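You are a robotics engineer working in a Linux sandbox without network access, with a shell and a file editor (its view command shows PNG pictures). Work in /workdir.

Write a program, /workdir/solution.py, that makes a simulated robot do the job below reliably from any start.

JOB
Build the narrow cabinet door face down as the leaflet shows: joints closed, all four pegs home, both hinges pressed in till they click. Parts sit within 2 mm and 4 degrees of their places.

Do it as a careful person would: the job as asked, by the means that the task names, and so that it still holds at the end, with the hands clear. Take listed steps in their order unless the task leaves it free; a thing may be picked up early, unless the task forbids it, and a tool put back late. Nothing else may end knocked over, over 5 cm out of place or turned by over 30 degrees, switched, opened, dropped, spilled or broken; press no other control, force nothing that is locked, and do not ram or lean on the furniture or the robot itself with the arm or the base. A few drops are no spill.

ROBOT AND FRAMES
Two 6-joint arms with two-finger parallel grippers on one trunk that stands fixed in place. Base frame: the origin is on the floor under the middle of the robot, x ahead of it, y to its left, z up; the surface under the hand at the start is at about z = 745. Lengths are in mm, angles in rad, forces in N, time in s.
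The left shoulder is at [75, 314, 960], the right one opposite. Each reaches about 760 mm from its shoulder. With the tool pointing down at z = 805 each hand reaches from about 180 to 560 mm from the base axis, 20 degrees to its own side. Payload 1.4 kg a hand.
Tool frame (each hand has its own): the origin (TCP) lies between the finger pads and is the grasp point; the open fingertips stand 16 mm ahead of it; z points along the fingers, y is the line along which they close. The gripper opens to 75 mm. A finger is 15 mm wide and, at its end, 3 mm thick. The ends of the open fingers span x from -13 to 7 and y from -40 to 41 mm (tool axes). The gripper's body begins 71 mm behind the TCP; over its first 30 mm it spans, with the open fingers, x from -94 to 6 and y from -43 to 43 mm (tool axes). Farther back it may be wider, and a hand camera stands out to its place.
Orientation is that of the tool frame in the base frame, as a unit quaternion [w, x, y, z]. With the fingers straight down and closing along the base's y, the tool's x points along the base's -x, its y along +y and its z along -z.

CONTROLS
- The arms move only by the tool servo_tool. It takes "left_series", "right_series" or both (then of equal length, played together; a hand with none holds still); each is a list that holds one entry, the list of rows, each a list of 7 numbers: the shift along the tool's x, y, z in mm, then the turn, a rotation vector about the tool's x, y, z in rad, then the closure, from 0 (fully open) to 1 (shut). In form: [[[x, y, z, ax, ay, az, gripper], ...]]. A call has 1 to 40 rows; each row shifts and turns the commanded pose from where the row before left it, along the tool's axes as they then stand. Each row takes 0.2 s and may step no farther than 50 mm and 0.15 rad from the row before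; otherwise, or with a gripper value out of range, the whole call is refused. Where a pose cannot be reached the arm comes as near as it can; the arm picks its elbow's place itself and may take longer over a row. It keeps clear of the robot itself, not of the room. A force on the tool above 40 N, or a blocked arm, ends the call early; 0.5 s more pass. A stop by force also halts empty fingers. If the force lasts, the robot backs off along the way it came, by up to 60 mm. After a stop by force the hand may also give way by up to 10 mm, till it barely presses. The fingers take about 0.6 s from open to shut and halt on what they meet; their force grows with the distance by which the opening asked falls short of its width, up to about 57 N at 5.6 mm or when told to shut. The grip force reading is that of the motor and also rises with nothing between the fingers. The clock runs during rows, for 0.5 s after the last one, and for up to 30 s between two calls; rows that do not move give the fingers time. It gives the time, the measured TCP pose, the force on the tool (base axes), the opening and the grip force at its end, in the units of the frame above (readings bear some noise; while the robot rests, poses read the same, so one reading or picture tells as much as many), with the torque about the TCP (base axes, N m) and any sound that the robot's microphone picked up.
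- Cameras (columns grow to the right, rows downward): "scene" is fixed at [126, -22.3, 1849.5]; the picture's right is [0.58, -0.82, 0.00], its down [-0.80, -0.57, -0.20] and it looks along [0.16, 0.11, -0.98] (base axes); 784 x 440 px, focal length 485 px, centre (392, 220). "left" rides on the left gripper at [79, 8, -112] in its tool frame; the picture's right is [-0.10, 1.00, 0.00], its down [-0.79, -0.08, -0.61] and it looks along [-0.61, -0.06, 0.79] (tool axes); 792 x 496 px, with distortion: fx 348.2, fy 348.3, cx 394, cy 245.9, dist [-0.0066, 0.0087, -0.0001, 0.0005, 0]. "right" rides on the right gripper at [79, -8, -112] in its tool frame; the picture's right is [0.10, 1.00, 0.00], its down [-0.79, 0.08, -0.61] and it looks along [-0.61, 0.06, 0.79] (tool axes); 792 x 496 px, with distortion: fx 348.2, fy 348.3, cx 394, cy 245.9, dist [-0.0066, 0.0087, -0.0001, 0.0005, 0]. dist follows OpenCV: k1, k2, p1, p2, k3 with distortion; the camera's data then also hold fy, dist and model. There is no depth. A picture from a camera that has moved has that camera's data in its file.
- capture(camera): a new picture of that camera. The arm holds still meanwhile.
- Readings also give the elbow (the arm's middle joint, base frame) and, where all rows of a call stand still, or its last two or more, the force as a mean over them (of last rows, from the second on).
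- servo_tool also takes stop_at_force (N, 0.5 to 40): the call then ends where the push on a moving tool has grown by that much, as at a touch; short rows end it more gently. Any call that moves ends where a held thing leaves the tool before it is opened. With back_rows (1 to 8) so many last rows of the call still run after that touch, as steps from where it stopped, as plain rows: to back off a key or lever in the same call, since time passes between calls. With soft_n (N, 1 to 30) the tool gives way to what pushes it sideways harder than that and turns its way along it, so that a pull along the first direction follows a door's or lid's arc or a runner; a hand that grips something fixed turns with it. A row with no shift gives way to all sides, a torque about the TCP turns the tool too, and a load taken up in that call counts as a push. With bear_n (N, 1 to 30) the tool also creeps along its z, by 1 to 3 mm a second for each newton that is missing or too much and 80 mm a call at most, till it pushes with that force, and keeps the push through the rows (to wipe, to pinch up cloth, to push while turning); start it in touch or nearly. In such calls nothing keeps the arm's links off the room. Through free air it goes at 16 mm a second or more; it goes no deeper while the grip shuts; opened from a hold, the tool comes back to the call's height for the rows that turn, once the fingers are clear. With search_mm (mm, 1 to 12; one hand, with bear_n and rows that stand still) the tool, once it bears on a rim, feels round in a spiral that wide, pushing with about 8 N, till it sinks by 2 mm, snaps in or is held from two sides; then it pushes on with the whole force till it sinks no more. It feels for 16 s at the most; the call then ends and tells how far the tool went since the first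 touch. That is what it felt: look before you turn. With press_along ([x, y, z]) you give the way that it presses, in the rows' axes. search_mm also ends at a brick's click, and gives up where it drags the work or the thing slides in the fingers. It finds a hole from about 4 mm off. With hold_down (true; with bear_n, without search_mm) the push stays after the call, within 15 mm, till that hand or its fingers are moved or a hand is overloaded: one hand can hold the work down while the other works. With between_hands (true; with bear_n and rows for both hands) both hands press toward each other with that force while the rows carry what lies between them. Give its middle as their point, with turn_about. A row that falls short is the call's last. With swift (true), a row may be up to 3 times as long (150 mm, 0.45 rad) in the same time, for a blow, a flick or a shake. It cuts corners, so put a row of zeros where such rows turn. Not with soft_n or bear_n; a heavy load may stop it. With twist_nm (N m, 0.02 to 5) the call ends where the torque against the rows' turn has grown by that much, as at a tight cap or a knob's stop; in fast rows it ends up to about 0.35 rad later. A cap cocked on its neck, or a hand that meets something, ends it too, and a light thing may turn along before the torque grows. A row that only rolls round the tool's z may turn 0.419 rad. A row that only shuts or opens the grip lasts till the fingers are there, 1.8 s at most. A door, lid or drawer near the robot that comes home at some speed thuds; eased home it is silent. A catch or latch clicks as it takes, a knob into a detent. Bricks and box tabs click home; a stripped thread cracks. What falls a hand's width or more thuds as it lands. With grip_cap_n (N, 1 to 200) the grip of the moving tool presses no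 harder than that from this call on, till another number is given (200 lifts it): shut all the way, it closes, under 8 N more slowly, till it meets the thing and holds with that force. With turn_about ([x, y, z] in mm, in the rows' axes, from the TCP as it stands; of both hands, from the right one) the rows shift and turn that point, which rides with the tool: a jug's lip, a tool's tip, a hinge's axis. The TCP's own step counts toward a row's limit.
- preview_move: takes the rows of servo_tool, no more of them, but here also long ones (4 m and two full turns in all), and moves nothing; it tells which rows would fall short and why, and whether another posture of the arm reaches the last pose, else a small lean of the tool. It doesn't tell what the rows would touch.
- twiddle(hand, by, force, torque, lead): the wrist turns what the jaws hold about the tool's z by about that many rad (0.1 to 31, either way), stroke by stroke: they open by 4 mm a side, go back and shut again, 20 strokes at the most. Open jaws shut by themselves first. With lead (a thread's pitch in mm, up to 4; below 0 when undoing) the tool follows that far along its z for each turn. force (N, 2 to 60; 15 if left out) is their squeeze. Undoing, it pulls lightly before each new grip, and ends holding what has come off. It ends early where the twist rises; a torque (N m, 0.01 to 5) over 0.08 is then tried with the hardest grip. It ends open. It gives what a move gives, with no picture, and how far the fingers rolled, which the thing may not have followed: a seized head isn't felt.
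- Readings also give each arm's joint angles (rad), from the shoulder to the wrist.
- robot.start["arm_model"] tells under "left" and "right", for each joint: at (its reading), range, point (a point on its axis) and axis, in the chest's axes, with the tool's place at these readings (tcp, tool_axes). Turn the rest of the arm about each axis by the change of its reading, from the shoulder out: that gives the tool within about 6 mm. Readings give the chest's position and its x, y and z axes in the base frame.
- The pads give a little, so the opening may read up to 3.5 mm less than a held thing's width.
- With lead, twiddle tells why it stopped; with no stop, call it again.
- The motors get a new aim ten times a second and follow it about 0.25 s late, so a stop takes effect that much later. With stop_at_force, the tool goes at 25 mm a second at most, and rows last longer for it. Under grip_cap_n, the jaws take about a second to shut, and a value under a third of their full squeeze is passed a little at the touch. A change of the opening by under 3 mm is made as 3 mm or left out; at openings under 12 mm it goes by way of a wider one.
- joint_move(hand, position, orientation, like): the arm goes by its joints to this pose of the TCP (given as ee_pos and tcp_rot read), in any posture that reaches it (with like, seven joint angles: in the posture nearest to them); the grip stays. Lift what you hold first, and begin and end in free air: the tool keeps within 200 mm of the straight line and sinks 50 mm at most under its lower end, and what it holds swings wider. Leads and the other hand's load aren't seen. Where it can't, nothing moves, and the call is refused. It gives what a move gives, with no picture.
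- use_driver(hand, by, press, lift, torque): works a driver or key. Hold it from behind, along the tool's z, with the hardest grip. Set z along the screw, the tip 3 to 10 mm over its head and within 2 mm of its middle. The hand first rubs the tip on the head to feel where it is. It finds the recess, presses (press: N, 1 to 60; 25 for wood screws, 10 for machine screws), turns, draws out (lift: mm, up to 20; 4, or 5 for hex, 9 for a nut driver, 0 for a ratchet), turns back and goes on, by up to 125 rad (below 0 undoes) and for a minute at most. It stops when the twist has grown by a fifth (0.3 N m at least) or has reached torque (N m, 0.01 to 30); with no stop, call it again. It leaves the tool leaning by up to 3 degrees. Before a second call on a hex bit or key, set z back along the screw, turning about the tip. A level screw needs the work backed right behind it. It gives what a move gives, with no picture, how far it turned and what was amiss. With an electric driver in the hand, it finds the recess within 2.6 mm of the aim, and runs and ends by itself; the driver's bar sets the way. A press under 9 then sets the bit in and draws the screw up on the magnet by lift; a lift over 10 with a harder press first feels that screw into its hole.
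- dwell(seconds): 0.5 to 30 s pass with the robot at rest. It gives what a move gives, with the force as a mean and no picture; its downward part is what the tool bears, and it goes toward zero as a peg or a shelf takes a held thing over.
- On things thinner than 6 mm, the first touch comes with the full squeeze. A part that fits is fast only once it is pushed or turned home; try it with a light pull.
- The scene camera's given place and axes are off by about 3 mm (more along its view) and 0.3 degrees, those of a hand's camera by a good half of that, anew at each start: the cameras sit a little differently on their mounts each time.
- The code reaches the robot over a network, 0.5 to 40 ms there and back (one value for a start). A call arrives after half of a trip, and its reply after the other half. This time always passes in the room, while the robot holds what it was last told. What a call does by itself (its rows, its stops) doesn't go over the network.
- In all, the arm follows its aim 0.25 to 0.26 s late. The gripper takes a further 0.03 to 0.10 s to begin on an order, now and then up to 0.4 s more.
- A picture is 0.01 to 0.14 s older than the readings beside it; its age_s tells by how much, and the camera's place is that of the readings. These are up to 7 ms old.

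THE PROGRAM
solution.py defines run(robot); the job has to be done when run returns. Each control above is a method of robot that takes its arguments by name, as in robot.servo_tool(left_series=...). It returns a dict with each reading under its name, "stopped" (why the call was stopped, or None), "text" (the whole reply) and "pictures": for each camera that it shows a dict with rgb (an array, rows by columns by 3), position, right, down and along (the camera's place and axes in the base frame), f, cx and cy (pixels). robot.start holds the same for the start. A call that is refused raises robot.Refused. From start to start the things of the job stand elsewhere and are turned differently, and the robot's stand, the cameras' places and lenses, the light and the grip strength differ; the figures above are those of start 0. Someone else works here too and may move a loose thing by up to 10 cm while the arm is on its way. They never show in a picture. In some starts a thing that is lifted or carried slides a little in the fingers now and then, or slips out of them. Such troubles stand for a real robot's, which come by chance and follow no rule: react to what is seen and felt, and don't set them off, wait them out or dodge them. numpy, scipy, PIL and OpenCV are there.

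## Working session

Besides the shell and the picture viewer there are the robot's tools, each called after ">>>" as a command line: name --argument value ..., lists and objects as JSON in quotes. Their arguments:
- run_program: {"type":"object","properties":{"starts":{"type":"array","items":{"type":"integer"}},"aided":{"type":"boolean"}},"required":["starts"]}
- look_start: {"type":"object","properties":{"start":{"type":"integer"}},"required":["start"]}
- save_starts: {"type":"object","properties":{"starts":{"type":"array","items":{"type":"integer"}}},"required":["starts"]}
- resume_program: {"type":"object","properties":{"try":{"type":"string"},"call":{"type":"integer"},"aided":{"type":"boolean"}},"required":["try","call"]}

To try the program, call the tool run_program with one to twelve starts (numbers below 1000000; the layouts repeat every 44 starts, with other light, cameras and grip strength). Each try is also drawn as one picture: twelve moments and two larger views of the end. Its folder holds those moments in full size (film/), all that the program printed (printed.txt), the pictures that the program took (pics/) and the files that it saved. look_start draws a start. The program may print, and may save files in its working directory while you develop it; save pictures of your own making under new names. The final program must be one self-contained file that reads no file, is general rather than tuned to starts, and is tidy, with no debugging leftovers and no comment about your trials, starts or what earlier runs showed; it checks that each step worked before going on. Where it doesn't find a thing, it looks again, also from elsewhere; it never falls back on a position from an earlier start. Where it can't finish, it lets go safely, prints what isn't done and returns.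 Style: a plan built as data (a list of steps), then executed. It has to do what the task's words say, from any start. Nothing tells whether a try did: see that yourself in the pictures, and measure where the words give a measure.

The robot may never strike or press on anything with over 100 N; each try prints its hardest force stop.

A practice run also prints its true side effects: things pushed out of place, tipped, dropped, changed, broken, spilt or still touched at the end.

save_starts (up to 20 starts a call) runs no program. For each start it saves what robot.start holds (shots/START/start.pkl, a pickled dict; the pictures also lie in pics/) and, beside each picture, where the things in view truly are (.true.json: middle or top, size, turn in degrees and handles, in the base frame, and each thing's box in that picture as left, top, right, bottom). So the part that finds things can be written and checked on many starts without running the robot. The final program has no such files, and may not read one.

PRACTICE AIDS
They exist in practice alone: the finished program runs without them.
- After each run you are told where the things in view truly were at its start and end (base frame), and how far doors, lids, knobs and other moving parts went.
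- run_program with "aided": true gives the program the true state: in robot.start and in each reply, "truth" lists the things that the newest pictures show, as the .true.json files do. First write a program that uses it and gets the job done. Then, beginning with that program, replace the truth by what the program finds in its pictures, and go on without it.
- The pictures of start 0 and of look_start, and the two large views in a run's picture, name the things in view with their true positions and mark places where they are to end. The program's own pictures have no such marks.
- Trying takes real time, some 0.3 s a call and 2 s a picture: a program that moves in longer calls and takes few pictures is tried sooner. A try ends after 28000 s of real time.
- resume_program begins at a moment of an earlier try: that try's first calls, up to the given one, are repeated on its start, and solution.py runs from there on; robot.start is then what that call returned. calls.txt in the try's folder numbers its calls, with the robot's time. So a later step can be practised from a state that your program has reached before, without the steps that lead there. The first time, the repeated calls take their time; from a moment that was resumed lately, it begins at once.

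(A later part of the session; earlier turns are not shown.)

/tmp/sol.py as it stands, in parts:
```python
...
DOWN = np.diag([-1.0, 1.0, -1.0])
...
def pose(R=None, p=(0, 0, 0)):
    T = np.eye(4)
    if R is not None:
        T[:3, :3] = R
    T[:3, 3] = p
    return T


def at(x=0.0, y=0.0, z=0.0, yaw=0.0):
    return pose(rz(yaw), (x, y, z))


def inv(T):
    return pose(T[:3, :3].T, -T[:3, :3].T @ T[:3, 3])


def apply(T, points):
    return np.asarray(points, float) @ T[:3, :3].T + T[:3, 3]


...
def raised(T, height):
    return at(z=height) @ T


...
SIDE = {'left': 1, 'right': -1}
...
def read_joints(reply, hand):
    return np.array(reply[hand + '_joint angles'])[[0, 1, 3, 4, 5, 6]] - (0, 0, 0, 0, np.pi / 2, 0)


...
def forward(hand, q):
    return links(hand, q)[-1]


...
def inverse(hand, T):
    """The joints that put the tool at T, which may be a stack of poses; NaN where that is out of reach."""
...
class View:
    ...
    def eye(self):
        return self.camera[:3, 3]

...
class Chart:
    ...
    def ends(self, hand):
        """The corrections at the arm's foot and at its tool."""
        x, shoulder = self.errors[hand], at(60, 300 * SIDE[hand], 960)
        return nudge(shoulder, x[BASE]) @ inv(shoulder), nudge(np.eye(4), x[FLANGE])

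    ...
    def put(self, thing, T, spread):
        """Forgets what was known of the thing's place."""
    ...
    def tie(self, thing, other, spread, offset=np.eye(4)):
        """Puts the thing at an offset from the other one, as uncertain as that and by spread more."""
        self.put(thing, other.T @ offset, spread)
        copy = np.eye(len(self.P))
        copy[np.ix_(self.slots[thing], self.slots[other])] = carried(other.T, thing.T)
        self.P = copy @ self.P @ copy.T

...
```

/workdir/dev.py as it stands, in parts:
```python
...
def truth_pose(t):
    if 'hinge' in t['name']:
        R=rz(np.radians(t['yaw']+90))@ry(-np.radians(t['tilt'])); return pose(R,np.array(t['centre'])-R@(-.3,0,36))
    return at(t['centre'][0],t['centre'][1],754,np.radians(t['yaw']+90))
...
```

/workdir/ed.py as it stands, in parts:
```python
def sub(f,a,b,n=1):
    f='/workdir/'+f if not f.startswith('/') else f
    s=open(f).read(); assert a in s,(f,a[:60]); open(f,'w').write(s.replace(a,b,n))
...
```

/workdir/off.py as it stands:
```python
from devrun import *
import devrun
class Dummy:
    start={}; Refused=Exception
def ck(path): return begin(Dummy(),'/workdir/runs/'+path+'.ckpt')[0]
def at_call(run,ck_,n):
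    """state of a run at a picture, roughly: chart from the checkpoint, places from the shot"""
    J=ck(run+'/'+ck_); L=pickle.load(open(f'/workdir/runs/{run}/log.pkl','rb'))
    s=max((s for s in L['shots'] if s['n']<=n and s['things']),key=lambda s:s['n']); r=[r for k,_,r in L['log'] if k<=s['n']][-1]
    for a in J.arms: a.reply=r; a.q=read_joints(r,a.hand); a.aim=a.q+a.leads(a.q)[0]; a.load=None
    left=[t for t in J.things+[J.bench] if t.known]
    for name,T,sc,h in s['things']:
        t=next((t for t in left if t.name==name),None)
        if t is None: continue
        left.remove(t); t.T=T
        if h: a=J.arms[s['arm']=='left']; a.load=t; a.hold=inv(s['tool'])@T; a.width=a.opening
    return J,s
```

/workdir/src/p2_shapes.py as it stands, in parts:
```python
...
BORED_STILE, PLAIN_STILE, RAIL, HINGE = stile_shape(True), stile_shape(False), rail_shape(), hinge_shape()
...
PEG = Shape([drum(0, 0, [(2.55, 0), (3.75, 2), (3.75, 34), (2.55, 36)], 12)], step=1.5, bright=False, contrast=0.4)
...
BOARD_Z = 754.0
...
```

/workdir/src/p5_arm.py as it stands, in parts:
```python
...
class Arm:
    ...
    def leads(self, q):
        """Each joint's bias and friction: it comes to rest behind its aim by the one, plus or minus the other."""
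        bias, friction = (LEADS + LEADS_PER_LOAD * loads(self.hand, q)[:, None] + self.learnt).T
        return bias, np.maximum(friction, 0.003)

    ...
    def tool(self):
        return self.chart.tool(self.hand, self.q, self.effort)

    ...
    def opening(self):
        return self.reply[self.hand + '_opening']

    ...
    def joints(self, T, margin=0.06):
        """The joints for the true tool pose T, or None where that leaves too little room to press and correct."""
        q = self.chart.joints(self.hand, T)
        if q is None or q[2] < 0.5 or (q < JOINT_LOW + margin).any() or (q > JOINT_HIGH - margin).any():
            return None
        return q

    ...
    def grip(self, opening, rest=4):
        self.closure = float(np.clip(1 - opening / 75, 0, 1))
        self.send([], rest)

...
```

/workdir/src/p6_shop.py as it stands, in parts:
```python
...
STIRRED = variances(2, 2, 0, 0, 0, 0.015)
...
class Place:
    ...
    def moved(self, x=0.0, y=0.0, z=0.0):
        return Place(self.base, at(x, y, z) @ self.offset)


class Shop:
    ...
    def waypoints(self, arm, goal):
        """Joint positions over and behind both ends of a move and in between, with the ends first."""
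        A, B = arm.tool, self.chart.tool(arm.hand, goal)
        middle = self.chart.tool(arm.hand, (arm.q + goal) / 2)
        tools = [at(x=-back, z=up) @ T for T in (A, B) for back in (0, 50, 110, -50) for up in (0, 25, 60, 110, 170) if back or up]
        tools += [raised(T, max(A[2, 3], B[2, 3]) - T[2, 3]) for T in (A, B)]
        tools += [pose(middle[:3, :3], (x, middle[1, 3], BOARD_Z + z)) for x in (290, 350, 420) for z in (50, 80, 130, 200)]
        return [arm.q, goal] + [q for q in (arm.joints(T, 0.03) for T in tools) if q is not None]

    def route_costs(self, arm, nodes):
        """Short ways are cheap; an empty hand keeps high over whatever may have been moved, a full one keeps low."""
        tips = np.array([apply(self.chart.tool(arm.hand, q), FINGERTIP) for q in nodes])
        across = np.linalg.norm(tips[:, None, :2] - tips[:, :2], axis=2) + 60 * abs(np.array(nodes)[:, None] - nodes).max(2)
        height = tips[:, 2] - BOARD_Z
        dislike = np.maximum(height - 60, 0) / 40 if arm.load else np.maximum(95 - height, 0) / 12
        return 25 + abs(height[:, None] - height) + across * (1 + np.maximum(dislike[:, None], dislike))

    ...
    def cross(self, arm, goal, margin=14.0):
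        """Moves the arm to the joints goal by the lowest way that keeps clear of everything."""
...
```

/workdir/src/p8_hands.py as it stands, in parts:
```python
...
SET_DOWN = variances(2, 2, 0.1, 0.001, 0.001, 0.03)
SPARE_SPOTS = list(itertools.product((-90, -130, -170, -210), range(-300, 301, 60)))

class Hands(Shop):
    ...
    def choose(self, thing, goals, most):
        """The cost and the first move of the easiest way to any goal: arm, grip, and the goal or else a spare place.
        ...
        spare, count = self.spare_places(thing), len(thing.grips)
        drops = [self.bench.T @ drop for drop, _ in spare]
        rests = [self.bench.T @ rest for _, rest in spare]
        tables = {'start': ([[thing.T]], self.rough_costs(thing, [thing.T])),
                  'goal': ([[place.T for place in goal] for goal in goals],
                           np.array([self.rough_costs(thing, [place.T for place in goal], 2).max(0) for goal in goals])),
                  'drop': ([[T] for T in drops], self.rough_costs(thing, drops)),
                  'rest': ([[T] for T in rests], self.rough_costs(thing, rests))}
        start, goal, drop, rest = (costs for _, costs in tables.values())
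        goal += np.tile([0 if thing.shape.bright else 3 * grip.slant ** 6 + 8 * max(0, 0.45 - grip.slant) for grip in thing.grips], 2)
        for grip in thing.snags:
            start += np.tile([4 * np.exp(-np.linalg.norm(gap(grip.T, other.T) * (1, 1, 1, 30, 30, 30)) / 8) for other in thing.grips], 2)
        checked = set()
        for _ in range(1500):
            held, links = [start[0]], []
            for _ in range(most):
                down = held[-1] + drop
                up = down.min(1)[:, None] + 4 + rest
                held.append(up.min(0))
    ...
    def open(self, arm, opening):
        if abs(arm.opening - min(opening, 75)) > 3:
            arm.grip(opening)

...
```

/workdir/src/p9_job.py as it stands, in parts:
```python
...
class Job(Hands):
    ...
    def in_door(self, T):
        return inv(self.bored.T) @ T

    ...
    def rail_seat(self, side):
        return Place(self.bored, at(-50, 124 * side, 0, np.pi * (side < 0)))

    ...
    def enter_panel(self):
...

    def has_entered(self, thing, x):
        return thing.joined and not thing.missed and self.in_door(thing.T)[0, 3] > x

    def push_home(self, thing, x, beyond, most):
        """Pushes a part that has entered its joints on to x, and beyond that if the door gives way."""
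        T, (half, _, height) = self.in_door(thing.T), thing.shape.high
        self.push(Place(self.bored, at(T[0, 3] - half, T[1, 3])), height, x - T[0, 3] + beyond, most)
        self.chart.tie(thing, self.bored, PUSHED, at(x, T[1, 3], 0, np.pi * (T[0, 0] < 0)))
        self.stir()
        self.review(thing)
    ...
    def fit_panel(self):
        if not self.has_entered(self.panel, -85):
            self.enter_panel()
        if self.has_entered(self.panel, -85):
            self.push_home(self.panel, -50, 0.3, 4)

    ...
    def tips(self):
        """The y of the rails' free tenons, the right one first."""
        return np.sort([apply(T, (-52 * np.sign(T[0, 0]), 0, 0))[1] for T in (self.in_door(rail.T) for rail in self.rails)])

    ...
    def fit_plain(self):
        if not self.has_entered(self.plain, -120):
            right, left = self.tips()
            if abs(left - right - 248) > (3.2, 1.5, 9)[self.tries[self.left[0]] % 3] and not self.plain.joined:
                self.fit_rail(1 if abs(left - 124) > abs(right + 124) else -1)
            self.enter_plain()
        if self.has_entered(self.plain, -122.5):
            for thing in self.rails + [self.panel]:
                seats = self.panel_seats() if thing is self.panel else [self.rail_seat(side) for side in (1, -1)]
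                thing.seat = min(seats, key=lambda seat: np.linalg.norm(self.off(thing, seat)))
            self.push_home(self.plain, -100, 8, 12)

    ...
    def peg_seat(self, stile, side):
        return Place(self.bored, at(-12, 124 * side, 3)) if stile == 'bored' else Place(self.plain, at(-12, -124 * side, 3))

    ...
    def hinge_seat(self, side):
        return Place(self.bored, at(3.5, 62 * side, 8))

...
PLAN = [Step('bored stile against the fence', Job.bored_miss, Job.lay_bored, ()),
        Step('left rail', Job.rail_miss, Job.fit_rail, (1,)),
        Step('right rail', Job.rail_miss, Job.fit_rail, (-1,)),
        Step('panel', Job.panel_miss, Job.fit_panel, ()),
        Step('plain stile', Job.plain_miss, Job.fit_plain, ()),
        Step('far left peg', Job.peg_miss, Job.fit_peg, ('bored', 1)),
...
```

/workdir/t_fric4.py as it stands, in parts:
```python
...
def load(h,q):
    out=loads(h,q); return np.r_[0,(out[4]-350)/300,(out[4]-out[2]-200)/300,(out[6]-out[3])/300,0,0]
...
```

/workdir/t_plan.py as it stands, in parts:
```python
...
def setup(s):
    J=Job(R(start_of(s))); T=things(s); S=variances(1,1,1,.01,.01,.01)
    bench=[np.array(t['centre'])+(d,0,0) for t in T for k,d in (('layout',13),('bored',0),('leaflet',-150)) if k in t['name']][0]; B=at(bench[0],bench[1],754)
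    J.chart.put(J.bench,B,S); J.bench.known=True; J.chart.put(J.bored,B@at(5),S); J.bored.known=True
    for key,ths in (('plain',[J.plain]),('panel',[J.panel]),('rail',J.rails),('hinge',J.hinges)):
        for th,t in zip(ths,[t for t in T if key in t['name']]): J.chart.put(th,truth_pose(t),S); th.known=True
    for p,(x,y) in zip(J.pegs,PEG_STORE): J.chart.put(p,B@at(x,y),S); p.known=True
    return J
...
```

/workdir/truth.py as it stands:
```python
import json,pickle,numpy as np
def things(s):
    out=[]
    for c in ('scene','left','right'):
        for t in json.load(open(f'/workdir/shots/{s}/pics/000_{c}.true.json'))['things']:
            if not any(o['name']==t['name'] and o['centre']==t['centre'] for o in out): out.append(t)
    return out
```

```bash
cd /workdir; cat > t_route.py <<'EOF'
"""where hinges are carried, offline: least distance from the board's edge and heights"""
import sys,time
from t_plan import *
def carry(J,arm,th,grip,target,height):
    arm.load,arm.hold=th,inv(grip.T); arm.reply=dict(arm.reply); arm.reply[arm.hand+'_opening']=grip.width
    arm.q=arm.joints(raised(th.T@grip.T,24),0.0); arm.aim=arm.q+arm.leads(arm.q)[0]
    for o in J.arms:
        if o is not arm: o.q=inverse(o.hand,pose(DOWN,(255,335*SIDE[o.hand],1000))); o.aim=o.q+o.leads(o.q)[0]
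    got=[]; arm.follow=lambda p,**k: got.extend(p)
    try: J.cross(arm,arm.joints(raised(target.T@grip.T,height),0.0))
    except Exception as e: arm.load=None; return str(e)[:8]
    P=np.array([apply(inv(J.bench.T)@J.chart.tool(arm.hand,q)@arm.hold,th.shape.middle) for q in got]); arm.load=None
    risk=np.mean(np.exp(-(P[:,0]+280)/(25+0.5*P[:,2])))*len(P)
    R.append(risk)
    return '%s[%d,%d>%d,%d minX%d maxZ%d n%d r%.1f]'%(arm.hand[0],*P[0,:2],*P[-1,:2],P[:,0].min(),P[:,2].max(),len(P),risk)
R=[]
for s in map(int,sys.argv[1:]):
    J=setup(s); out=[]
    for side,r in zip((1,-1),J.rails): J.chart.put(r,J.rail_seat(side).T,np.eye(6)); r.known=r.joined=True
    for t,T in ((J.panel,at(-50)),(J.plain,at(-100,0,0,np.pi))): J.chart.put(t,J.bored.T@T,np.eye(6)); t.known=t.joined=True
    for p,step in zip(J.pegs,PLAN[5:9]): p.T=J.peg_seat(*step.args).T; p.joined=True
    for side in (1,-1):
        seat=J.hinge_seat(side); goals=[[seat.moved(z=15),seat]]
        th=min([p for p in J.hinges if not p.joined],key=lambda p:J.choose(p,goals,3)[0] if p.known else 1e9)
        if not th.known: continue
        for k in range(4):
            c,a,g,tg,fin=J.choose(th,goals,3)
            if a is None: out.append('FAIL'); break
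            out.append(carry(J,a,th,g,tg[-1] if fin else tg[0],28 if fin else 20))
            if fin: break
            th.T=tg[1].T
        th.T=seat.T; th.joined=True; out.append('|')
    print(s,J.bench.T[:2,3],' '.join(out),flush=True)
print('total risk',sum(R),len(R))
EOF
(timeout 550 python3 t_route.py $(seq 0 21) > /tmp/r1.txt 2>&1 &) ; timeout 550 python3 t_route.py $(seq 22 43) > /tmp/r2.txt 2>&1; sleep 10; cat /tmp/r1.txt /tmp/r2.txt | cut -c1-260
```

```text
0 [501.  46.] l[-197,246>8,61 minX-197 maxZ104 n27 r2.3] | l[-264,203>-129,240 minX-264 maxZ55 n23 r5.1] l[-129,240>-169,-129 minX-219 maxZ60 n28 r3.3] r[-169,-119>8,-61 minX-170 maxZ85 n32 r3.2] |
1 [451.  96.] l[-117,258>8,61 minX-117 maxZ85 n21 r0.6] | l[-220,264>-169,180 minX-220 maxZ35 n12 r1.6] r[-182,181>-134,-231 minX-220 maxZ95 n28 r4.4] l[-130,-239>8,-62 minX-130 maxZ96 n17 r0.6] |
2 [561. 115.] l[-149,271>-125,291 minX-156 maxZ63 n21 r1.7] l[-129,300>8,62 minX-129 maxZ97 n29 r1.3] | l[-224,253>-170,-189 minX-278 maxZ62 n26 r10.1] r[-169,-179>8,-62 minX-170 maxZ96 n27 r1.8] |
3 [551.  46.] l[-228,259>-210,59 minX-228 maxZ35 n12 r2.3] r[-209,60>-214,-111 minX-225 maxZ67 n27 r9.0] l[-209,-119>8,62 minX-209 maxZ72 n16 r1.5] | l[-91,259>-129,240 minX-129 maxZ40 n21 r0.5] l[-129,240>-170,-129 minX-219 maxZ60 n30 r3.8] r[-169,-119>8,-62 
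4 [501.  96.] l[-210,257>8,61 minX-210 maxZ97 n21 r1.8] | l[72,299>-170,-119 minX-170 maxZ74 n38 r2.1] r[-169,-119>-174,-171 minX-204 maxZ65 n36 r7.3] l[-169,-180>8,-61 minX-169 maxZ72 n21 r1.5] |
5 [451.  46.] l[-130,258>8,61 minX-130 maxZ96 n19 r0.7] | l[-198,244>-205,-51 minX-205 maxZ83 n18 r3.6] l[-210,-59>8,-61 minX-210 maxZ72 n35 r4.8] |
6 [501. 146.] l[-128,284>-165,291 minX-170 maxZ61 n21 r2.2] l[-169,300>8,61 minX-169 maxZ97 n25 r1.4] | l[-258,117>-125,231 minX-258 maxZ65 n28 r9.3] l[-121,225>8,-62 minX-121 maxZ103 n21 r1.0] |
7 [500. -54.] l[-129,257>8,62 minX-129 maxZ97 n23 r1.0] | l[-230,274>-210,59 minX-230 maxZ35 n17 r3.0] l[-209,59>-174,111 minX-223 maxZ65 n36 r10.6] r[-170,119>8,-62 minX-170 maxZ72 n15 r0.8] |
8 [551.  96.] l[-245,288>-170,249 minX-245 maxZ61 n28 r10.5] l[-169,240>8,62 minX-170 maxZ85 n41 r4.2] | l[62,294>-210,-179 minX-210 maxZ74 n38 r2.1] r[-209,-179>-170,9 minX-210 maxZ60 n27 r5.9] l[-169,0>8,-62 minX-170 maxZ85 n24 r1.7] |
9 [461. 111.] l[-226,242>-174,-68 minX-226 maxZ63 n20 r3.5] l[-169,-59>8,62 minX-170 maxZ71 n23 r1.4] | l[-135,255>-170,-119 minX-170 maxZ73 n25 r2.3] l[-186,-121>-125,291 minX-219 maxZ70 n36 r5.5] l[-122,281>8,-61 minX-122 maxZ103 n21 r1.1] |
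10 [600.  -4.] l[-201,242>8,61 minX-201 maxZ97 n29 r2.4] | l[-115,283>-170,-9 minX-170 maxZ61 n34 r3.0] r[-169,0>8,-62 minX-170 maxZ85 n20 r1.5] |
11 [455.  61.] l[-112,277>-174,111 minX-175 maxZ65 n35 r4.0] l[-170,120>8,61 minX-170 maxZ72 n22 r1.4] | l[-194,285>-130,300 minX-194 maxZ35 n10 r0.6] l[-126,281>-125,-188 minX-160 maxZ83 n28 r2.3] r[-129,-179>8,-62 minX-130 maxZ85 n42 r3.2] |
12 [451.  96.] l[-117,258>8,61 minX-117 maxZ85 n21 r0.6] | l[-210,258>-205,-111 minX-210 maxZ84 n24 r5.1] l[-209,-120>8,-62 minX-209 maxZ71 n34 r4.5] |
13 [500.  -4.] l[-148,322>-130,309 minX-149 maxZ66 n21 r1.7] l[-130,300>8,61 minX-130 maxZ97 n34 r1.4] | l[30,289>-174,111 minX-174 maxZ71 n28 r2.4] r[-169,119>8,-62 minX-169 maxZ72 n15 r0.8] |
14 [501.  46.] l[-114,277>-174,111 minX-175 maxZ61 n27 r2.9] l[-169,119>8,62 minX-169 maxZ72 n20 r1.3] | l[83,281>-170,-60 minX-170 maxZ74 n33 r1.8] r[-169,-59>-174,-111 minX-203 maxZ65 n28 r5.6] l[-170,-119>8,-62 minX-170 maxZ72 n21 r1.6] |
15 [551.  96.] l[-117,258>8,62 minX-117 maxZ85 n21 r0.6] | l[-210,258>8,-62 minX-210 maxZ96 n30 r2.8] |
16 [557. 108.] l[-238,309>-165,291 minX-240 maxZ61 n23 r7.7] l[-169,300>8,62 minX-170 maxZ97 n29 r2.0] | l[-250,1>-170,-249 minX-250 maxZ61 n21 r5.4] r[-168,-238>8,-62 minX-168 maxZ106 n33 r2.6] |
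17 [607.  12.] l[-122,261>8,62 minX-122 maxZ97 n19 r0.6] | l[-202,252>-210,119 minX-210 maxZ59 n13 r3.2] r[-209,120>8,-62 minX-209 maxZ72 n16 r1.5] |
18 [558.  -1.] r[-224,279>-214,-111 minX-225 maxZ61 n22 r4.9] l[-210,-119>8,61 minX-210 maxZ72 n16 r1.5] | l[-101,257>-214,111 minX-216 maxZ61 n23 r4.0] r[-210,119>8,-61 minX-210 maxZ72 n16 r1.5] |
19 [550.  -4.] l[-166,289>-169,110 minX-180 maxZ61 n31 r4.5] r[-169,120>8,62 minX-170 maxZ85 n30 r2.7] | l[-76,454>-130,300 minX-135 maxZ48 n40 r1.1] l[-134,280>-170,-69 minX-198 maxZ67 n20 r2.8] r[-169,-59>8,-61 minX-170 maxZ85 n22 r1.6] |
22 [501.  96.] l[-127,271>-130,230 minX-155 maxZ65 n19 r1.5] l[-129,240>8,61 minX-130 maxZ97 n23 r1.1] | l[-260,276>-170,119 minX-260 maxZ56 n29 r10.5] r[-169,103>-174,-171 minX-207 maxZ68 n24 r4.5] l[-169,-180>8,-61 minX-169 maxZ72 n21 r1.5] |
23 [451.  96.] l[-120,283>-125,231 minX-125 maxZ65 n23 r1.2] l[-129,240>8,61 minX-130 maxZ97 n27 r1.2] | l[-246,158>-90,-189 minX-246 maxZ83 n31 r5.4] r[-89,-179>8,-61 minX-89 maxZ97 n29 r1.0] |
24 [501.  96.] l[-117,258>8,61 minX-117 maxZ85 n21 r0.6] | l[-225,269>-130,-309 minX-240 maxZ83 n41 r10.3] r[-127,-298>8,-62 minX-127 maxZ105 n36 r1.4] |
25 [601.  96.] l[-109,292>-209,189 minX-210 maxZ65 n39 r7.3] l[-209,180>8,61 minX-210 maxZ84 n39 r6.0] | l[-209,298>-170,-69 minX-220 maxZ61 n31 r6.6] r[-169,-59>8,-62 minX-169 maxZ85 n22 r1.5] |
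26 [556.   3.] l[-115,258>8,62 minX-115 maxZ84 n21 r0.6] | l[-261,255>-130,240 minX-261 maxZ34 n29 r6.7] l[-129,240>-170,-69 minX-220 maxZ60 n32 r4.6] r[-169,-59>8,-61 minX-170 maxZ85 n22 r1.6] |
27 [500. -54.] l[-129,257>8,62 minX-129 maxZ97 n23 r1.0] | l[-207,249>-169,119 minX-207 maxZ59 n17 r3.2] r[-170,119>8,-62 minX-170 maxZ72 n15 r0.8] |
28 [501. 146.] l[-113,252>-125,291 minX-141 maxZ61 n22 r1.4] l[-129,300>8,61 minX-129 maxZ97 n26 r0.9] | l[-236,273>-125,231 minX-236 maxZ61 n27 r6.7] l[-121,225>8,-62 minX-121 maxZ103 n21 r1.0] |
29 [560.  99.] l[-208,259>8,62 minX-208 maxZ96 n22 r2.3] | l[-148,286>-214,308 minX-227 maxZ61 n22 r5.4] l[-209,300>8,-61 minX-210 maxZ84 n40 r5.1] |
30 [451. 146.] l[-210,258>8,61 minX-210 maxZ96 n20 r1.8] | l[-117,286>-174,-68 minX-181 maxZ64 n34 r3.7] l[-169,-60>8,-61 minX-169 maxZ72 n25 r1.6] |
31 [501.  46.] l[-117,258>8,61 minX-117 maxZ85 n21 r0.6] | l[-222,271>-169,-129 minX-222 maxZ67 n28 r6.8] r[-169,-119>8,-61 minX-170 maxZ85 n32 r3.2] |
32 [501.  96.] l[-117,258>8,61 minX-117 maxZ85 n21 r0.6] | l[-208,279>-130,-309 minX-208 maxZ67 n34 r5.6] r[-127,-298>8,-62 minX-127 maxZ105 n36 r1.4] |
33 [551.  46.] l[-117,258>8,62 minX-117 maxZ85 n21 r0.6] | l[-184,245>-170,-189 minX-273 maxZ63 n26 r8.6] r[-169,-179>8,-62 minX-170 maxZ84 n35 r3.4] |
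34 [559. 151.] l[-121,256>8,62 minX-121 maxZ85 n21 r0.7] | l[-214,255>8,-62 minX-214 maxZ72 n28 r2.6] |
35 [550.  -4.] l[-116,257>8,62 minX-116 maxZ85 n21 r0.6] | l[-202,241>-179,60 minX-202 maxZ59 n11 r1.9] r[-170,60>8,-61 minX-170 maxZ72 n13 r0.8] |
36 [500.  -4.] l[-207,241>8,61 minX-207 maxZ96 n29 r3.2] | l[-104,276>-130,300 minX-132 maxZ35 n24 r0.6] l[-134,280>-170,-69 minX-208 maxZ67 n21 r3.4] r[-170,-59>8,-62 minX-170 maxZ72 n21 r1.2] |
37 [460. -47.] l[-106,260>-170,-69 minX-170 maxZ83 n30 r3.1] r[-169,-59>8,62 minX-170 maxZ84 n24 r1.7] | l[-227,293>-130,240 minX-227 maxZ36 n28 r3.6] r[-129,240>-90,-230 minX-199 maxZ117 n44 r5.7] r[-89,-239>8,-62 minX-89 maxZ96 n23 r0.7] |
38 [560. -42.] r[-242,282>-214,-111 minX-243 maxZ61 n22 r5.8] l[-210,-119>8,62 minX-210 maxZ72 n16 r1.5] | l[-117,262>-170,300 minX-170 maxZ35 n12 r0.5] l[-172,282>-169,-69 minX-208 maxZ66 n20 r3.6] r[-169,-59>8,-61 minX-170 maxZ84 n23 r1.7] |
39 [500.  -4.] l[-208,301>-174,171 minX-209 maxZ70 n38 r6.1] l[-169,180>8,61 minX-169 maxZ72 n24 r1.8] | l[72,281>-130,300 minX-130 maxZ61 n19 r0.4] l[-134,280>-170,-69 minX-208 maxZ67 n21 r3.4] r[-170,-59>8,-62 minX-170 maxZ72 n21 r1.2] |
40 [550.  -4.] l[-122,306>-205,128 minX-205 maxZ61 n22 r3.3] l[-209,119>8,62 minX-210 maxZ85 n42 r6.6] | l[-257,271>-210,120 minX-259 maxZ56 n24 r9.6] l[-209,119>-170,-69 minX-209 maxZ60 n27 r5.8] r[-169,-59>8,-61 minX-170 maxZ85 n22 r1.6] |
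41 [450.  -4.] l[80,334>-170,60 minX-170 maxZ71 n26 r1.1] r[-169,60>-174,-111 minX-175 maxZ70 n32 r4.4] l[-169,-120>8,61 minX-170 maxZ71 n15 r0.8] | l[-208,271>-130,239 minX-208 maxZ35 n6 r0.5] r[-129,240>-90,-309 minX-200 maxZ83 n41 r5.1] r[-85,-297>8,-61 min
42 [556. 107.] l[-110,251>-169,170 minX-183 maxZ61 n22 r2.4] l[-170,179>8,62 minX-170 maxZ72 n31 r2.5] | l[-267,183>-209,59 minX-267 maxZ56 n18 r7.6] r[-209,60>-214,-171 minX-218 maxZ60 n20 r5.6] l[-209,-180>8,-62 minX-209 maxZ72 n20 r2.0] |
```

```bash
cd /workdir; grep total /tmp/r1.txt /tmp/r2.txt; cat ed.py; python3 - <<'EOF'
from ed import sub,between
sub('src/p6_shop.py','''        tools += [pose(middle[:3, :3], (x, middle[1, 3], BOARD_Z + z)) for x in (290, 350, 420) for z in (50, 80, 130, 200)]''',
'''        tools += [pose(middle[:3, :3], (x, middle[1, 3], BOARD_Z + z)) for x in (290, 335, 380, 430) for z in (50, 80, 130, 200)]''')
sub('src/p6_shop.py','''        """Short ways are cheap; an empty hand keeps high over whatever may have been moved, a full one keeps low."""''',
'''        """Short ways are cheap; an empty hand keeps high over whatever may have been moved, a full one low and off the brink."""''')
sub('src/p6_shop.py','''        dislike = np.maximum(height - 60, 0) / 40 if arm.load else np.maximum(95 - height, 0) / 12
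''','''        dislike = np.maximum(height - 60, 0) / 40 + self.brink(tips) / 2 if arm.load else np.maximum(95 - height, 0) / 12
''')
sub('src/p6_shop.py','''    def route_costs(self, arm, nodes):''','''    def brink(self, points):
        """How risky it is to have a loose thing at these points, so near the table's edge."""
        return 3 * np.exp(-(apply(inv(self.bench.T), points)[..., 0] + 210) / 40)

    def route_costs(self, arm, nodes):''')
sub('src/p8_hands.py','''        start, goal, drop, rest = (costs for _, costs in tables.values())
''','''        start, goal, drop, rest = (costs for _, costs in tables.values())
        drop += self.brink([apply(T, thing.shape.middle) for T in drops])[:, None] * (1 if thing.shape.bright else 2)
''')
sub('src/p8_hands.py','''(-90, -130, -170, -210), range''','''(-50, -90, -130, -170, -210), range''')
EOF
(timeout 570 python3 t_route.py $(seq 0 2 42) > /tmp/r3.txt 2>&1 &) ; timeout 570 python3 t_route.py $(seq 1 2 43) > /tmp/r4.txt 2>&1; sleep 5; cat /tmp/r3.txt /tmp/r4.txt | sort -n | cut -c1-230 | head -24; grep total /tmp/r3.txt /tmp/r4.txt
```

```text
def sub(f,a,b,n=1):
    f='/workdir/'+f if not f.startswith('/') else f
    s=open(f).read(); assert a in s,(f,a[:60]); open(f,'w').write(s.replace(a,b,n))
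def between(f,a,b,new):
    f='/workdir/'+f if not f.startswith('/') else f
    s=open(f).read(); i=s.index(a); j=s.index(b,i+1) if b else len(s); open(f,'w').write(s[:i]+new+s[j:])
0 [501.  46.] l[-198,258>8,61 minX-198 maxZ97 n23 r1.8] | l[-264,203>-129,240 minX-264 maxZ55 n25 r5.6] l[-128,225>-50,-189 minX-130 maxZ115 n33 r2.1] r[-49,-179>8,-61 minX-55 maxZ96 n32 r1.1] |
1 [451.  96.] l[-130,258>8,61 minX-130 maxZ97 n17 r0.6] | l[-209,274>-129,299 minX-209 maxZ36 n23 r1.9] l[-119,285>-50,-309 minX-119 maxZ119 n35 r1.4] r[-48,-296>8,-61 minX-48 maxZ104 n37 r0.7] |
2 [561. 115.] l[-146,269>-125,291 minX-166 maxZ61 n23 r2.2] l[-129,300>8,62 minX-129 maxZ97 n29 r1.3] | l[-216,272>-125,-188 minX-216 maxZ83 n40 r5.1] r[-129,-180>8,-61 minX-129 maxZ96 n36 r1.6] |
3 [551.  46.] l[-91,265>-130,300 minX-130 maxZ40 n21 r0.5] l[-129,299>-130,230 minX-161 maxZ60 n23 r2.0] l[-129,239>8,62 minX-129 maxZ97 n24 r0.9] | l[-227,258>-90,-189 minX-227 maxZ118 n30 r3.9] r[-89,-179>8,-62 minX-90 maxZ97 n3
4 [501.  96.] l[-194,258>8,61 minX-194 maxZ97 n20 r1.5] | l[72,299>-90,-239 minX-124 maxZ91 n44 r1.5] r[-89,-239>-89,-230 minX-117 maxZ60 n34 r1.4] l[-89,-240>8,-61 minX-90 maxZ96 n22 r0.7] |
5 [451.  46.] l[-130,258>8,61 minX-130 maxZ96 n19 r0.7] | l[-193,258>-50,189 minX-193 maxZ83 n24 r1.7] l[-49,179>8,-61 minX-73 maxZ104 n32 r1.2] |
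6 [501. 146.] l[-128,284>-125,291 minX-143 maxZ61 n22 r1.5] l[-129,300>8,61 minX-129 maxZ97 n26 r0.9] | l[-245,117>-49,-189 minX-245 maxZ110 n27 r3.9] r[-49,-180>8,-62 minX-72 maxZ106 n25 r0.9] |
7 [500. -54.] l[-129,257>8,62 minX-129 maxZ97 n23 r1.0] | l[-220,283>-130,240 minX-220 maxZ43 n22 r1.7] r[-129,240>-49,-230 minX-129 maxZ117 n28 r1.4] r[-49,-239>8,-62 minX-49 maxZ97 n23 r0.5] |
8 [551.  96.] l[-242,286>-130,249 minX-242 maxZ65 n26 r5.3] l[-129,239>8,62 minX-129 maxZ97 n33 r1.4] | l[62,294>-130,-240 minX-179 maxZ74 n44 r2.1] r[-129,-239>-89,-230 minX-142 maxZ61 n35 r2.2] l[-89,-240>8,-61 minX-90 maxZ97 n2
9 [461. 111.] l[-220,255>-134,-188 minX-220 maxZ83 n31 r5.1] l[-129,-180>8,62 minX-130 maxZ103 n27 r1.7] | l[-139,275>-129,300 minX-139 maxZ35 n17 r0.6] l[-129,300>-50,-309 minX-129 maxZ119 n43 r2.9] r[-49,-297>8,-61 minX-49 maxZ1
10 [600.  -4.] l[-196,257>8,61 minX-196 maxZ97 n28 r2.0] | l[-115,283>-170,-9 minX-170 maxZ61 n34 r3.0] r[-169,0>8,-62 minX-169 maxZ85 n24 r1.4] |
11 [455.  61.] l[-112,277>-85,188 minX-133 maxZ61 n24 r1.2] l[-89,179>8,61 minX-90 maxZ96 n36 r1.3] | l[-185,284>-130,239 minX-185 maxZ36 n31 r1.5] l[-127,225>-49,-189 minX-129 maxZ118 n34 r2.4] r[-49,-179>8,-62 minX-49 maxZ104 n3
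12 [451.  96.] l[-130,258>8,61 minX-130 maxZ97 n17 r0.6] | l[-193,258>-49,189 minX-193 maxZ83 n24 r1.7] l[-49,179>8,-61 minX-50 maxZ96 n36 r1.2] |
13 [500.  -4.] l[-145,323>-130,309 minX-145 maxZ66 n21 r1.3] l[-130,300>8,61 minX-130 maxZ97 n34 r1.4] | l[16,289>-130,230 minX-139 maxZ61 n36 r1.8] r[-119,224>8,-62 minX-119 maxZ106 n19 r0.8] |
14 [501.  46.] l[-114,277>-130,230 minX-150 maxZ65 n28 r2.2] l[-129,239>8,61 minX-130 maxZ97 n24 r1.1] | l[93,280>-130,300 minX-130 maxZ62 n43 r0.5] l[-126,281>-50,-189 minX-130 maxZ118 n35 r2.5] r[-49,-179>8,-61 minX-55 maxZ96 n3
15 [551.  96.] l[-117,258>8,62 minX-117 maxZ85 n21 r0.6] | l[-193,258>8,-62 minX-193 maxZ96 n30 r1.9] |
16 [557. 108.] l[-236,305>-130,249 minX-236 maxZ66 n30 r6.3] l[-129,239>8,62 minX-129 maxZ97 n33 r1.4] | l[-246,16>-90,-189 minX-246 maxZ83 n33 r4.9] r[-89,-179>8,-62 minX-89 maxZ96 n34 r1.4] |
17 [607.  12.] l[-122,261>8,62 minX-122 maxZ97 n19 r0.6] | l[-185,263>8,-61 minX-185 maxZ97 n30 r1.7] |
18 [558.  -1.] l[-101,257>-130,309 minX-150 maxZ65 n35 r2.7] l[-129,300>8,61 minX-130 maxZ96 n35 r1.8] | r[-212,280>-90,-309 minX-212 maxZ83 n42 r4.8] r[-89,-300>8,-61 minX-90 maxZ97 n35 r1.2] |
19 [550.  -4.] l[-164,285>-125,188 minX-164 maxZ67 n22 r1.5] l[-130,180>8,62 minX-130 maxZ96 n36 r1.5] | l[-76,454>-130,300 minX-130 maxZ48 n12 r0.2] l[-126,280>-129,-189 minX-180 maxZ115 n38 r4.4] r[-129,-179>8,-61 minX-130 maxZ9
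20 [559.   7.] l[-181,249>-130,309 minX-181 maxZ69 n26 r2.0] l[-129,300>8,61 minX-130 maxZ97 n36 r1.9] | l[-178,345>-170,-129 minX-178 maxZ113 n33 r3.9] r[-168,-121>8,-61 minX-168 maxZ96 n34 r3.0] |
21 [550.  -4.] l[-179,258>-129,309 minX-179 maxZ70 n41 r2.6] l[-129,300>8,62 minX-130 maxZ96 n36 r1.8] | r[-261,149>-90,-239 minX-261 maxZ67 n58 r8.4] r[-89,-240>-90,-309 minX-119 maxZ60 n23 r0.9] r[-89,-300>8,-61 minX-90 maxZ96 n
22 [501.  96.] l[-127,271>-130,230 minX-155 maxZ65 n19 r1.5] l[-129,240>8,61 minX-130 maxZ97 n23 r1.1] | l[-241,285>-130,299 minX-241 maxZ35 n12 r1.6] l[-125,284>-50,-189 minX-127 maxZ118 n38 r2.6] r[-52,-178>8,-62 minX-72 maxZ105
23 [451.  96.] l[-122,283>-125,231 minX-131 maxZ65 n23 r1.4] l[-129,240>8,61 minX-130 maxZ97 n27 r1.2] | l[-243,171>-50,-189 minX-243 maxZ110 n28 r3.1] r[-50,-180>8,-61 minX-50 maxZ104 n29 r0.8] |
```

```bash
cd /workdir; cat devrun.py; ls runs | wc -l; grep -l "left the tool" runs/*/notes.txt | wc -l
```

```text
"""dev harness: logs calls and views, saves checkpoints"""
import sys,pickle,time,os,traceback,copyreg,io
sys.path.insert(0,'/workdir/src')
import numpy as np
np.set_printoptions(precision=2,suppress=True,linewidth=200)
import p9_job as M
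from p9_job import *
from dev import truth_pose
class Tap:
    limit=1500
    def __init__(self,robot):
        self.r=robot; self.start=robot.start; self.Refused=robot.Refused; self.n=0; self.truth=robot.start.get('truth'); self.log=[]; self.pic=None; self.all={}; self.time=0
    def __getattr__(self,name):
        if name.startswith('__'): raise AttributeError(name)
        f=getattr(self.r,name)
        def call(**k):
            if self.n>=self.limit: raise SystemExit('call limit')
            r=f(**k); self.n+=1
            if name=='capture':
                self.truth=r.get('truth'); self.pic=r['pictures'][k['camera']]
            else:
                self.time=r.get('time',self.time); self.log.append((self.n,name,{a:b for a,b in r.items() if a not in('pictures','truth')}))
            return r
        return call
SHARED={k:v for k,v in vars(M).items() if isinstance(v,Body)}
class P(pickle.Pickler):
    def persistent_id(s,o):
        if isinstance(o,Tap): return 'tap'
        if isinstance(o,Body):
            for k,v in SHARED.items():
                if v is o: return k
class U(pickle.Unpickler):
    def persistent_load(s,k): return s.tap if k=='tap' else SHARED[k]
STATE={}
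def hook(J,tap):
    shots=STATE.setdefault('shots',[]); STATE['J']=J; STATE['tap']=tap
    pic,look=type(J).picture,type(J).look
    def picture(self,arm):
        v=pic(self,arm); p=dict(tap.pic); p['rgb']=cv2.imencode('.png',p['rgb'])[1]
        v.shot=dict(n=tap.n,pic=p,truth=tap.truth,arm=v.arm,q=v.q,effort=v.effort,opening=arm.opening,camera=v.camera,tool=v.tool,things=[],wanted=[]); shots.append(v.shot); return v
    def look_(self,arm,*w):
        before={t:t.T for t in self.things}
        v=look(self,arm,*w); self.chart.aim(v)
        v.shot.update(camera=v.camera,tool=v.tool,wanted=[self.things.index(t) for t in w],things=[(t.name,(v.tool@arm.hold if t is arm.load else t.T),v.seen[t].score if t in v.seen else None,t is arm.load) for t in self.things+[self.bench] if t.known]); return v
    type(J).picture=picture; type(J).look=look_
def save(name):
    J,tap=STATE['J'],STATE['tap']; views=J.views; J.views=[]
    with open(name+'.ckpt','wb') as f: P(f).dump((J,tap.n))
    J.views=views; note('ckpt',name,'call',tap.n)
def begin(robot,ckpt=None):
    tap=Tap(robot)
    if ckpt:
        u=U(open(ckpt,'rb')); u.tap=tap; J,tap.n=u.load()
        fresh=door_parts()
        for a in J.arms:
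            if not hasattr(a,'learnt'): a.unsure=LEAD_SPREAD.copy(); a.learnt=np.zeros((6,2))
        if not hasattr(J,'frame_y'): J.frame_y,J.panel_range=None,np.array([-2.,2.])
        for a,b in zip(J.things+[J.bench],fresh+[J.bench]):
            a.grips,a.rests,a.least,a.weight,a.falls=b.grips,list(b.rests),b.least,b.weight,getattr(b,'falls',[])
            for k in ('tumbled','sure','facing'): setattr(a,k,getattr(a,k,False))
        if not hasattr(J,'stands'): J.stands=collections.deque(AROUND)
    else: J=Job(tap)
    hook(J,tap); return J,tap
def end():
    tap=STATE['tap']
    pickle.dump(dict(shots=STATE['shots'],start=dict(tap.start),log=tap.log,trace=TRACE),open('log.pkl','wb'))
    open('notes.txt','w').write('\n'.join(NOTES)+'\n')
NOTES=[]
def note(*a):
    if 'tap' not in STATE: return
    NOTES.append('[%d] '%STATE['tap'].n+' '.join(('%.2f'%x if isinstance(x,float) else str(x)) for x in a))
    if not isinstance(STATE['tap'].r.start,dict) or STATE['tap'].r.start: open('notes.txt','a').write(NOTES[-1]+'\n')
import builtins; builtins.note=note
TRACE=[]
def trace(arm,way,before,free):
    if 'tap' in STATE: TRACE.append(dict(n=STATE['tap'].n,hand=arm.hand,way=way,before=before,free=free,aim=arm.aim.copy(),strain=arm.strain.copy(),q=arm.q.copy(),bias=arm.leads(arm.q)[0],friction=arm.leads(arm.q)[1],in_step=arm.in_step,force=arm.force,load=arm.load.name if arm.load else None))
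builtins.trace=trace
def truths():
    out={}
    for s in STATE['shots']:
        for t in s['truth'] or []: out[(t['name'],tuple(t['centre']))]=t
    return list(out.values())
def cheat(J):
    T=truths(); A=J.bored.T@inv([truth_pose(t) for t in T if 'bored' in t['name']][0])
    for key,ths in (('plain',[J.plain]),('panel',[J.panel]),('rail',J.rails),('hinge',J.hinges)):
        for th,t in zip(ths,[t for t in T if key in t['name']]):
            J.chart.put(th,A@truth_pose(t),variances(2,2,2,.05,.05,.03) if key=='hinge' else variances(2,2,.1,.001,.001,.02)); th.known=True
def survey(J):
    J.spot=lambda *a: None; J.survey(); del J.spot; cheat(J)
def tell(*keys):
    tap=STATE['tap']; note('TRUTH',*['%s %s y%d t%d;'%(t['name'].split()[-2][:5]+t['name'].split()[-1][:3],[int(c) for c in t['centre']],t['yaw']+90,t['tilt']) for t in tap.truth or [] if any(k in t['name'] for k in keys)])
builtins.tell=tell
builtins.checkpoint=lambda step: save('s%d'%(PLAN.index(step)))
123
25
```

```bash
cd /workdir; cat /tmp/r3.txt /tmp/r4.txt | tail -2 | cut -c1-100; cat > t_roll.py <<'EOF'
import glob,re
from off import *
for f in sorted(glob.glob('runs/*/notes.txt')):
    txt=open(f).read()
    if 'left the tool' not in txt: continue
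    try: L=pickle.load(open(f[:-9]+'log.pkl','rb'))
    except Exception: continue
    S=L['shots']
    for m in re.finditer(r'\[(\d+)\] SETBACK the (\w+) arm was stopped.*left the tool',txt):
        n,hand=int(m.group(1)),m.group(2)
        prev=[s for s in S if s['n']<n and any(h for *_,h in s['things'])]
        if not prev: continue
        s=prev[-1]; name,T=[(a,T) for a,T,_,h in s['things'] if h][0]; hold=inv(s['tool'])@T
        r=[r for k,_,r in L['log'] if k<=n][-1]
        dT=s['tool']@inv(forward(hand,s['q'])); tool=dT@forward(hand,read_joints(r,hand))
        B=[T for a,T,_,_ in s['things'] if a=='bored stile'][0]
        sh={'hinge':HINGE,'peg':PEG}.get(name)
        if sh is None: continue
        p=apply(inv(B)@tool@hold,sh.middle)
        def tr(ss):
            out={}
            for z in ss:
                tb=[t for t in z['truth'] or [] if 'bored' in t['name']]
                for t in z['truth'] or []:
                    if name in t['name']: out[tuple(np.round(np.array(t['centre'])/6))]=t
            return out
        allb=[t for z in S for t in z['truth'] or [] if 'bored' in t['name'] and z['n']<=n+30]
        if not allb: continue
        TB=truth_pose(allb[-1])
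        before=tr([z for z in S if z['n']<n]); after=tr([z for z in S if n<z['n']<n+25])
        new=[(apply(inv(TB),t['centre']).round().astype(int).tolist(),int(t['tilt'])) for k,t in after.items() if all(np.linalg.norm(np.array(t['centre'])-b['centre'])>6 for b in before.values())]
        print(f[5:-10],n,name,'inj'*('injected' in m.group(0)),p.round().astype(int),new[:2],[int(np.linalg.norm(np.array(c[:2])-p[:2])) for c,_ in new[:1]])
EOF
timeout 550 python3 t_roll.py | sort -k3,3 -s
```

```text
29 [560.  99.] l[-208,259>8,62 minX-208 maxZ104 n24 r2.5] | l[-148,286>-130,230 minX-165 maxZ67 n35 
31 [501.  46.] l[-117,258>8,61 minX-117 maxZ85 n21 r0.6] | l[-217,276>-50,-189 minX-217 maxZ118 n31 
037_start38 677 hinge  [-139  303   36] [([-218, 109, 58], 16)] [209]
038_start23 103 hinge  [-195  118   58] [([-192, 131, 12], 105)] [13]
038_start23 190 hinge  [-168  185   42] [([-160, 192, 12], 105), ([-161, 192, 35], 105)] [10]
042_start11 678 hinge inj [11 65 94] [([-89, 67, 27], 99)] [99]
042_start11 830 hinge inj [-175   23   60] [([-172, 16, 12], 105), ([-174, 17, 35], 105)] [7]
042_start15 589 hinge inj [-159   71   64] [([-198, 144, 36], 0), ([-200, 145, 58], 1)] [82]
042_start18 900 hinge inj [-163 -117   83] [([-178, -187, 12], 105), ([-179, -187, 35], 105)] [71]
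042_start18 920 hinge inj [-209 -209   47] [([-198, -200, 12], 105), ([-200, -200, 35], 105)] [14]
042_start37 765 hinge inj [-189  145   57] [([-202, 147, 12], 105), ([-202, 147, 34], 105)] [12]
042_start37 785 hinge inj [-188  132   37] [([-196, 144, 12], 105), ([-195, 144, 12], 105)] [14]
042_start4 612 hinge inj [-34 268  66] [([-15, 298, 17], 93), ([-17, 297, 39], 94)] [35]
042_start4 631 hinge inj [-18 274  71] [([-25, 295, 17], 93), ([-26, 295, 40], 93)] [21]
042_start4 652 hinge  [-136 -178   54] [([-183, -136, 12], 105), ([-182, -135, 12], 105)] [62]
042_start4 697 hinge  [-341 -107   85] [([-174, -184, 59], 0)] [184]
042_start93 610 hinge inj [-191  211   61] [([-177, 2, 55], 4)] [209]
042_start93 653 hinge inj [-31 -42  71] [([-21, 0, 32], 87)] [43]
032_start38 602 peg  [-191  140   66] [([-194, 151, 4], 90), ([-50, 229, 42], 0)] [10]
042_start112 504 peg inj [-86 220  54] [([-78, 240, 18], 0)] [21]
042_start123 826 peg inj [ -91 -161   53] [] []
042_start18 384 peg inj [24 64 46] [([29, 153, 32], 0)] [88]
042_start18 754 peg inj [-90 139  45] [([-95, 133, 23], 89), ([-95, 133, 47], 89)] [7]
042_start2 453 peg inj [-53 213  52] [([-43, 235, 16], 90)] [24]
042_start23 395 peg inj [-36 191  47] [([-54, 249, 16], 90)] [61]
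042_start23 586 peg inj [-11 120  60] [([-17, 170, 18], 0)] [50]
042_start23 641 peg inj [ -8 140  54] [([-4, 217, 18], 0)] [77]
042_start23 678 peg inj [-32 249  53] [([-18, 266, 30], 0)] [22]
042_start37 582 peg inj [-136  -12   61] [([-167, 54, 4], 90)] [73]
042_start37 609 peg inj [-101  139   62] [([-51, 182, 18], 0)] [65]
042_start37 636 peg inj [-55  75  55] [([-59, 120, 23], 90), ([-170, 55, 28], 90)] [45]
042_start39 712 peg inj [-176   92   45] [([-150, 119, 4], 90)] [37]
042_start39 820 peg inj [  9 177  51] [] []
```

```bash
cd /workdir; python3 - <<'EOF'
from ed import sub,between
sub('src/p8_hands.py','''(-50, -90, -130, -170, -210), range''','''(-90, -130, -170, -210), range''')
sub('src/p9_job.py','''    def has_entered(self, thing, x):
        return thing.joined and not thing.missed and self.in_door(thing.T)[0, 3] > x
''','''    def has_entered(self, thing, x):
        """Whether a long part is past x at both of its ends."""
        T = self.in_door(thing.T)
        return thing.joined and not thing.missed and T[0, 3] - 0.83 * thing.shape.high[1] * abs(T[0, 1]) > x

    def is_stuck(self):
        """Whether pushing has been tried so often that the part had better be drawn out and entered anew."""
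        return self.tries[self.left[0]] % 4 == 0 and not any(peg.joined for peg in self.pegs)
''')
sub('src/p9_job.py','''        if not self.has_entered(self.panel, -85):
            self.enter_panel()''','''        if not self.has_entered(self.panel, -85) or self.is_stuck() and not self.plain.joined:
            self.enter_panel()''')
sub('src/p9_job.py','''        if not self.has_entered(self.plain, -120):
            right, left = self.tips()
''','''        inner = self.rails + [self.panel]
        if not self.has_entered(self.plain, -120) or self.is_stuck():
            for thing in inner:
                if thing.seat:
                    self.chart.tie(thing, self.bored, STIRRED, thing.seat.offset)
                    thing.seat = None
            right, left = self.tips()
''')
sub('src/p9_job.py','''        if self.has_entered(self.plain, -122.5):
            for thing in self.rails + [self.panel]:''','''        if self.has_entered(self.plain, -121.5):
            for thing in inner:''')
EOF
grep -h -A0 " door " runs/04[02]_*/notes.txt | grep "pla" | awk '{for(i=1;i<=NF;i++) if($i=="pla") {print $(i+1),$(i+2),$(i+3),$(i+4),$(i+5)}}' | grep -v "\[-100\|\[ -9[0-9]\|\[-9[0-9]" | sort | head -70 | tr '\n' '|'
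```

```text
[-108.5 -3.4 -0. ] -176.8;|[-112.5 0.5 0.6] -179.9; pan|[-113. 1. 0.] -180.0; pan|[-113.4 -3.3 -0. ] -175.9;|[-113.4 1.6 0.6] 179.8; pan|[-113.5 2. 0.1] 179.8; pan|[-113.7 -3. -0. ] -176.0;|[-113.9 -2.3 -0. ] -176.2;|[-114.3 -1.8 -0. ] -176.4;|[-114.5 -0.3 0.1] -180.0; pan|[-114.5 -1.5 -0. ] -176.5;|[-114.7 -0.2 -0. ] -179.9;|[-114.7 0.5 0. ] -180.0;|[-114.7 2. 0.1] -179.9; pan|[-114.8 -1.1 0. ] -176.7;|[-115. -0.7 0. ] -176.8;|[-115. 0.3 -0. ] -179.9;|[-115. 0.6 0.4] -179.9; pan|[-115.1 0.4 0.1] 180.0; pan|[-115.1 0.4 0.4] -180.0; pan|[-115.1 0.7 1.5] -179.9; pan|[-115.3 -0.4 0.6] 180.0; pan|[-115.3 -1.9 0.1] -179.9; pan|[-115.3 0.2 0.1] -179.8; pan|[-115.6 -0. 0.1] -179.9; pan|[-115.6 -0.1 0.7] -179.9; pan|[-115.6 0.3 1.2] 180.0; pan|[-115.7 1. 0.5] 179.9; pan|[-115.7 1.1 0.1] 179.9; pan|[-115.8 -1.3 0.5] 179.9; pan|[-115.8 0.9 -0. ] -180.0;|[-115.9 0.2 0.4] -179.9; pan|[-115.9 0.5 -0. ] -177.3;|[-115.9 1.1 0.1] -179.8; pan|[-116.1 -1.9 0.6] -179.8; pan|[-116.1 0. 0.1] -179.7; pan|[-116.1 1.4 0.9] 179.7; pan|[-116.1 1.5 0.1] 179.7; pan|[-116.2 -0.4 0. ] -179.8;|[-116.2 0.2 0.1] -179.8; pan|[-116.2 0.9 1.5] 179.6; pan|[-116.4 -0.4 0.1] -179.8; pan|[-116.4 -1. 0.7] -179.9; pan|[-116.4 0.1 0. ] 180.0;|[-116.5 0.3 1.3] -180.0; pan|[-116.6 -0.1 1.1] -179.7; pan|[-116.6 0.1 1.1] 180.0; pan|[-116.9 -2.2 0.1] -180.0; pan|[-117. 0. 0.1] 179.9; pan|[-117.1 -1.9 1. ] -180.0;|[-117.7 -0.6 0.3] -179.9; pan|[-118.7 1.3 0.3] -179.2; pan|[-118.9 1. 0. ] -179.1;|[-119.2 1.3 0. ] -179.1;|[-119.6 0.6 0.7] -179.4; pan|[-120.9 1.3 1.5] -179.9; pan|[-124.1 2.3 0.7] 178.6; pan|[-124.6 -1.2 0.8] 178.6; pan|[-124.6 1.5 0.4] 178.9; pan|[-125. 5.7 0.9] 178.9; pan|[-125.1 1.8 0.5] 179.0; pan|[-125.1 1.8 0.7] 178.9; pan|[-125.4 -0.2 0.5] 179.0; pan|[-125.7 -0.3 1.2] 179.1; pan|[-126.1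 -0.5 0.7] 179.4; pan|[-126.6 0.2 0.7] 179.3; pan|[-126.7 -2.2 0.7] 179.6; pan|[-126.8 -2.2 0.8] 179.6; pan|[-126.9 0.1 1. ] 179.6;|[-126.9 0.3 0.7] 179.6; pan|
```

```bash
cd /workdir; grep " door " runs/04[02]_*/notes.txt | grep "pla \[[^]]*\] -17[5-7]" | cut -c1-220 | awk -F: '{c[$1]++; if(c[$1]<4) print}'; grep " door " runs/04[02]_*/notes.txt | grep "pla \[-12[4-7]" | cut -c1-220 | awk -F: '{c[$1]++; if(c[$1]<3) print}'
```

```text
runs/040_start93/notes.txt:[299] door pla [-115.9    0.5   -0. ] -177.3; stile [ 5.9 -0.2  0. ]
runs/040_start93/notes.txt:[315] door pla [-115.    -0.7    0. ] -176.8; stile [ 6.1 -0.1  0. ]
runs/040_start93/notes.txt:[329] door pla [-114.8   -1.1    0. ] -176.7; stile [6. 0. 0.]
runs/042_start39/notes.txt:[427] door pla [-126.9    0.1    1. ] 179.6; pan [-51.2   0.7  -0. ] -179.3; rai [-50.2 124.3  -0.1] -0.0; rai [ -50.5 -123.6    0.1] 179.6; stile [ 6.9 -0.7  0.1]
runs/042_start39/notes.txt:[437] door pla [-124.1    2.3    0.7] 178.6; pan [-51.1   0.7  -0. ] -179.3; rai [-50.1 124.3  -0.1] -0.0; rai [ -50.4 -123.6    0.1] 179.6; stile [ 5.6 -0.4  0.1]
```

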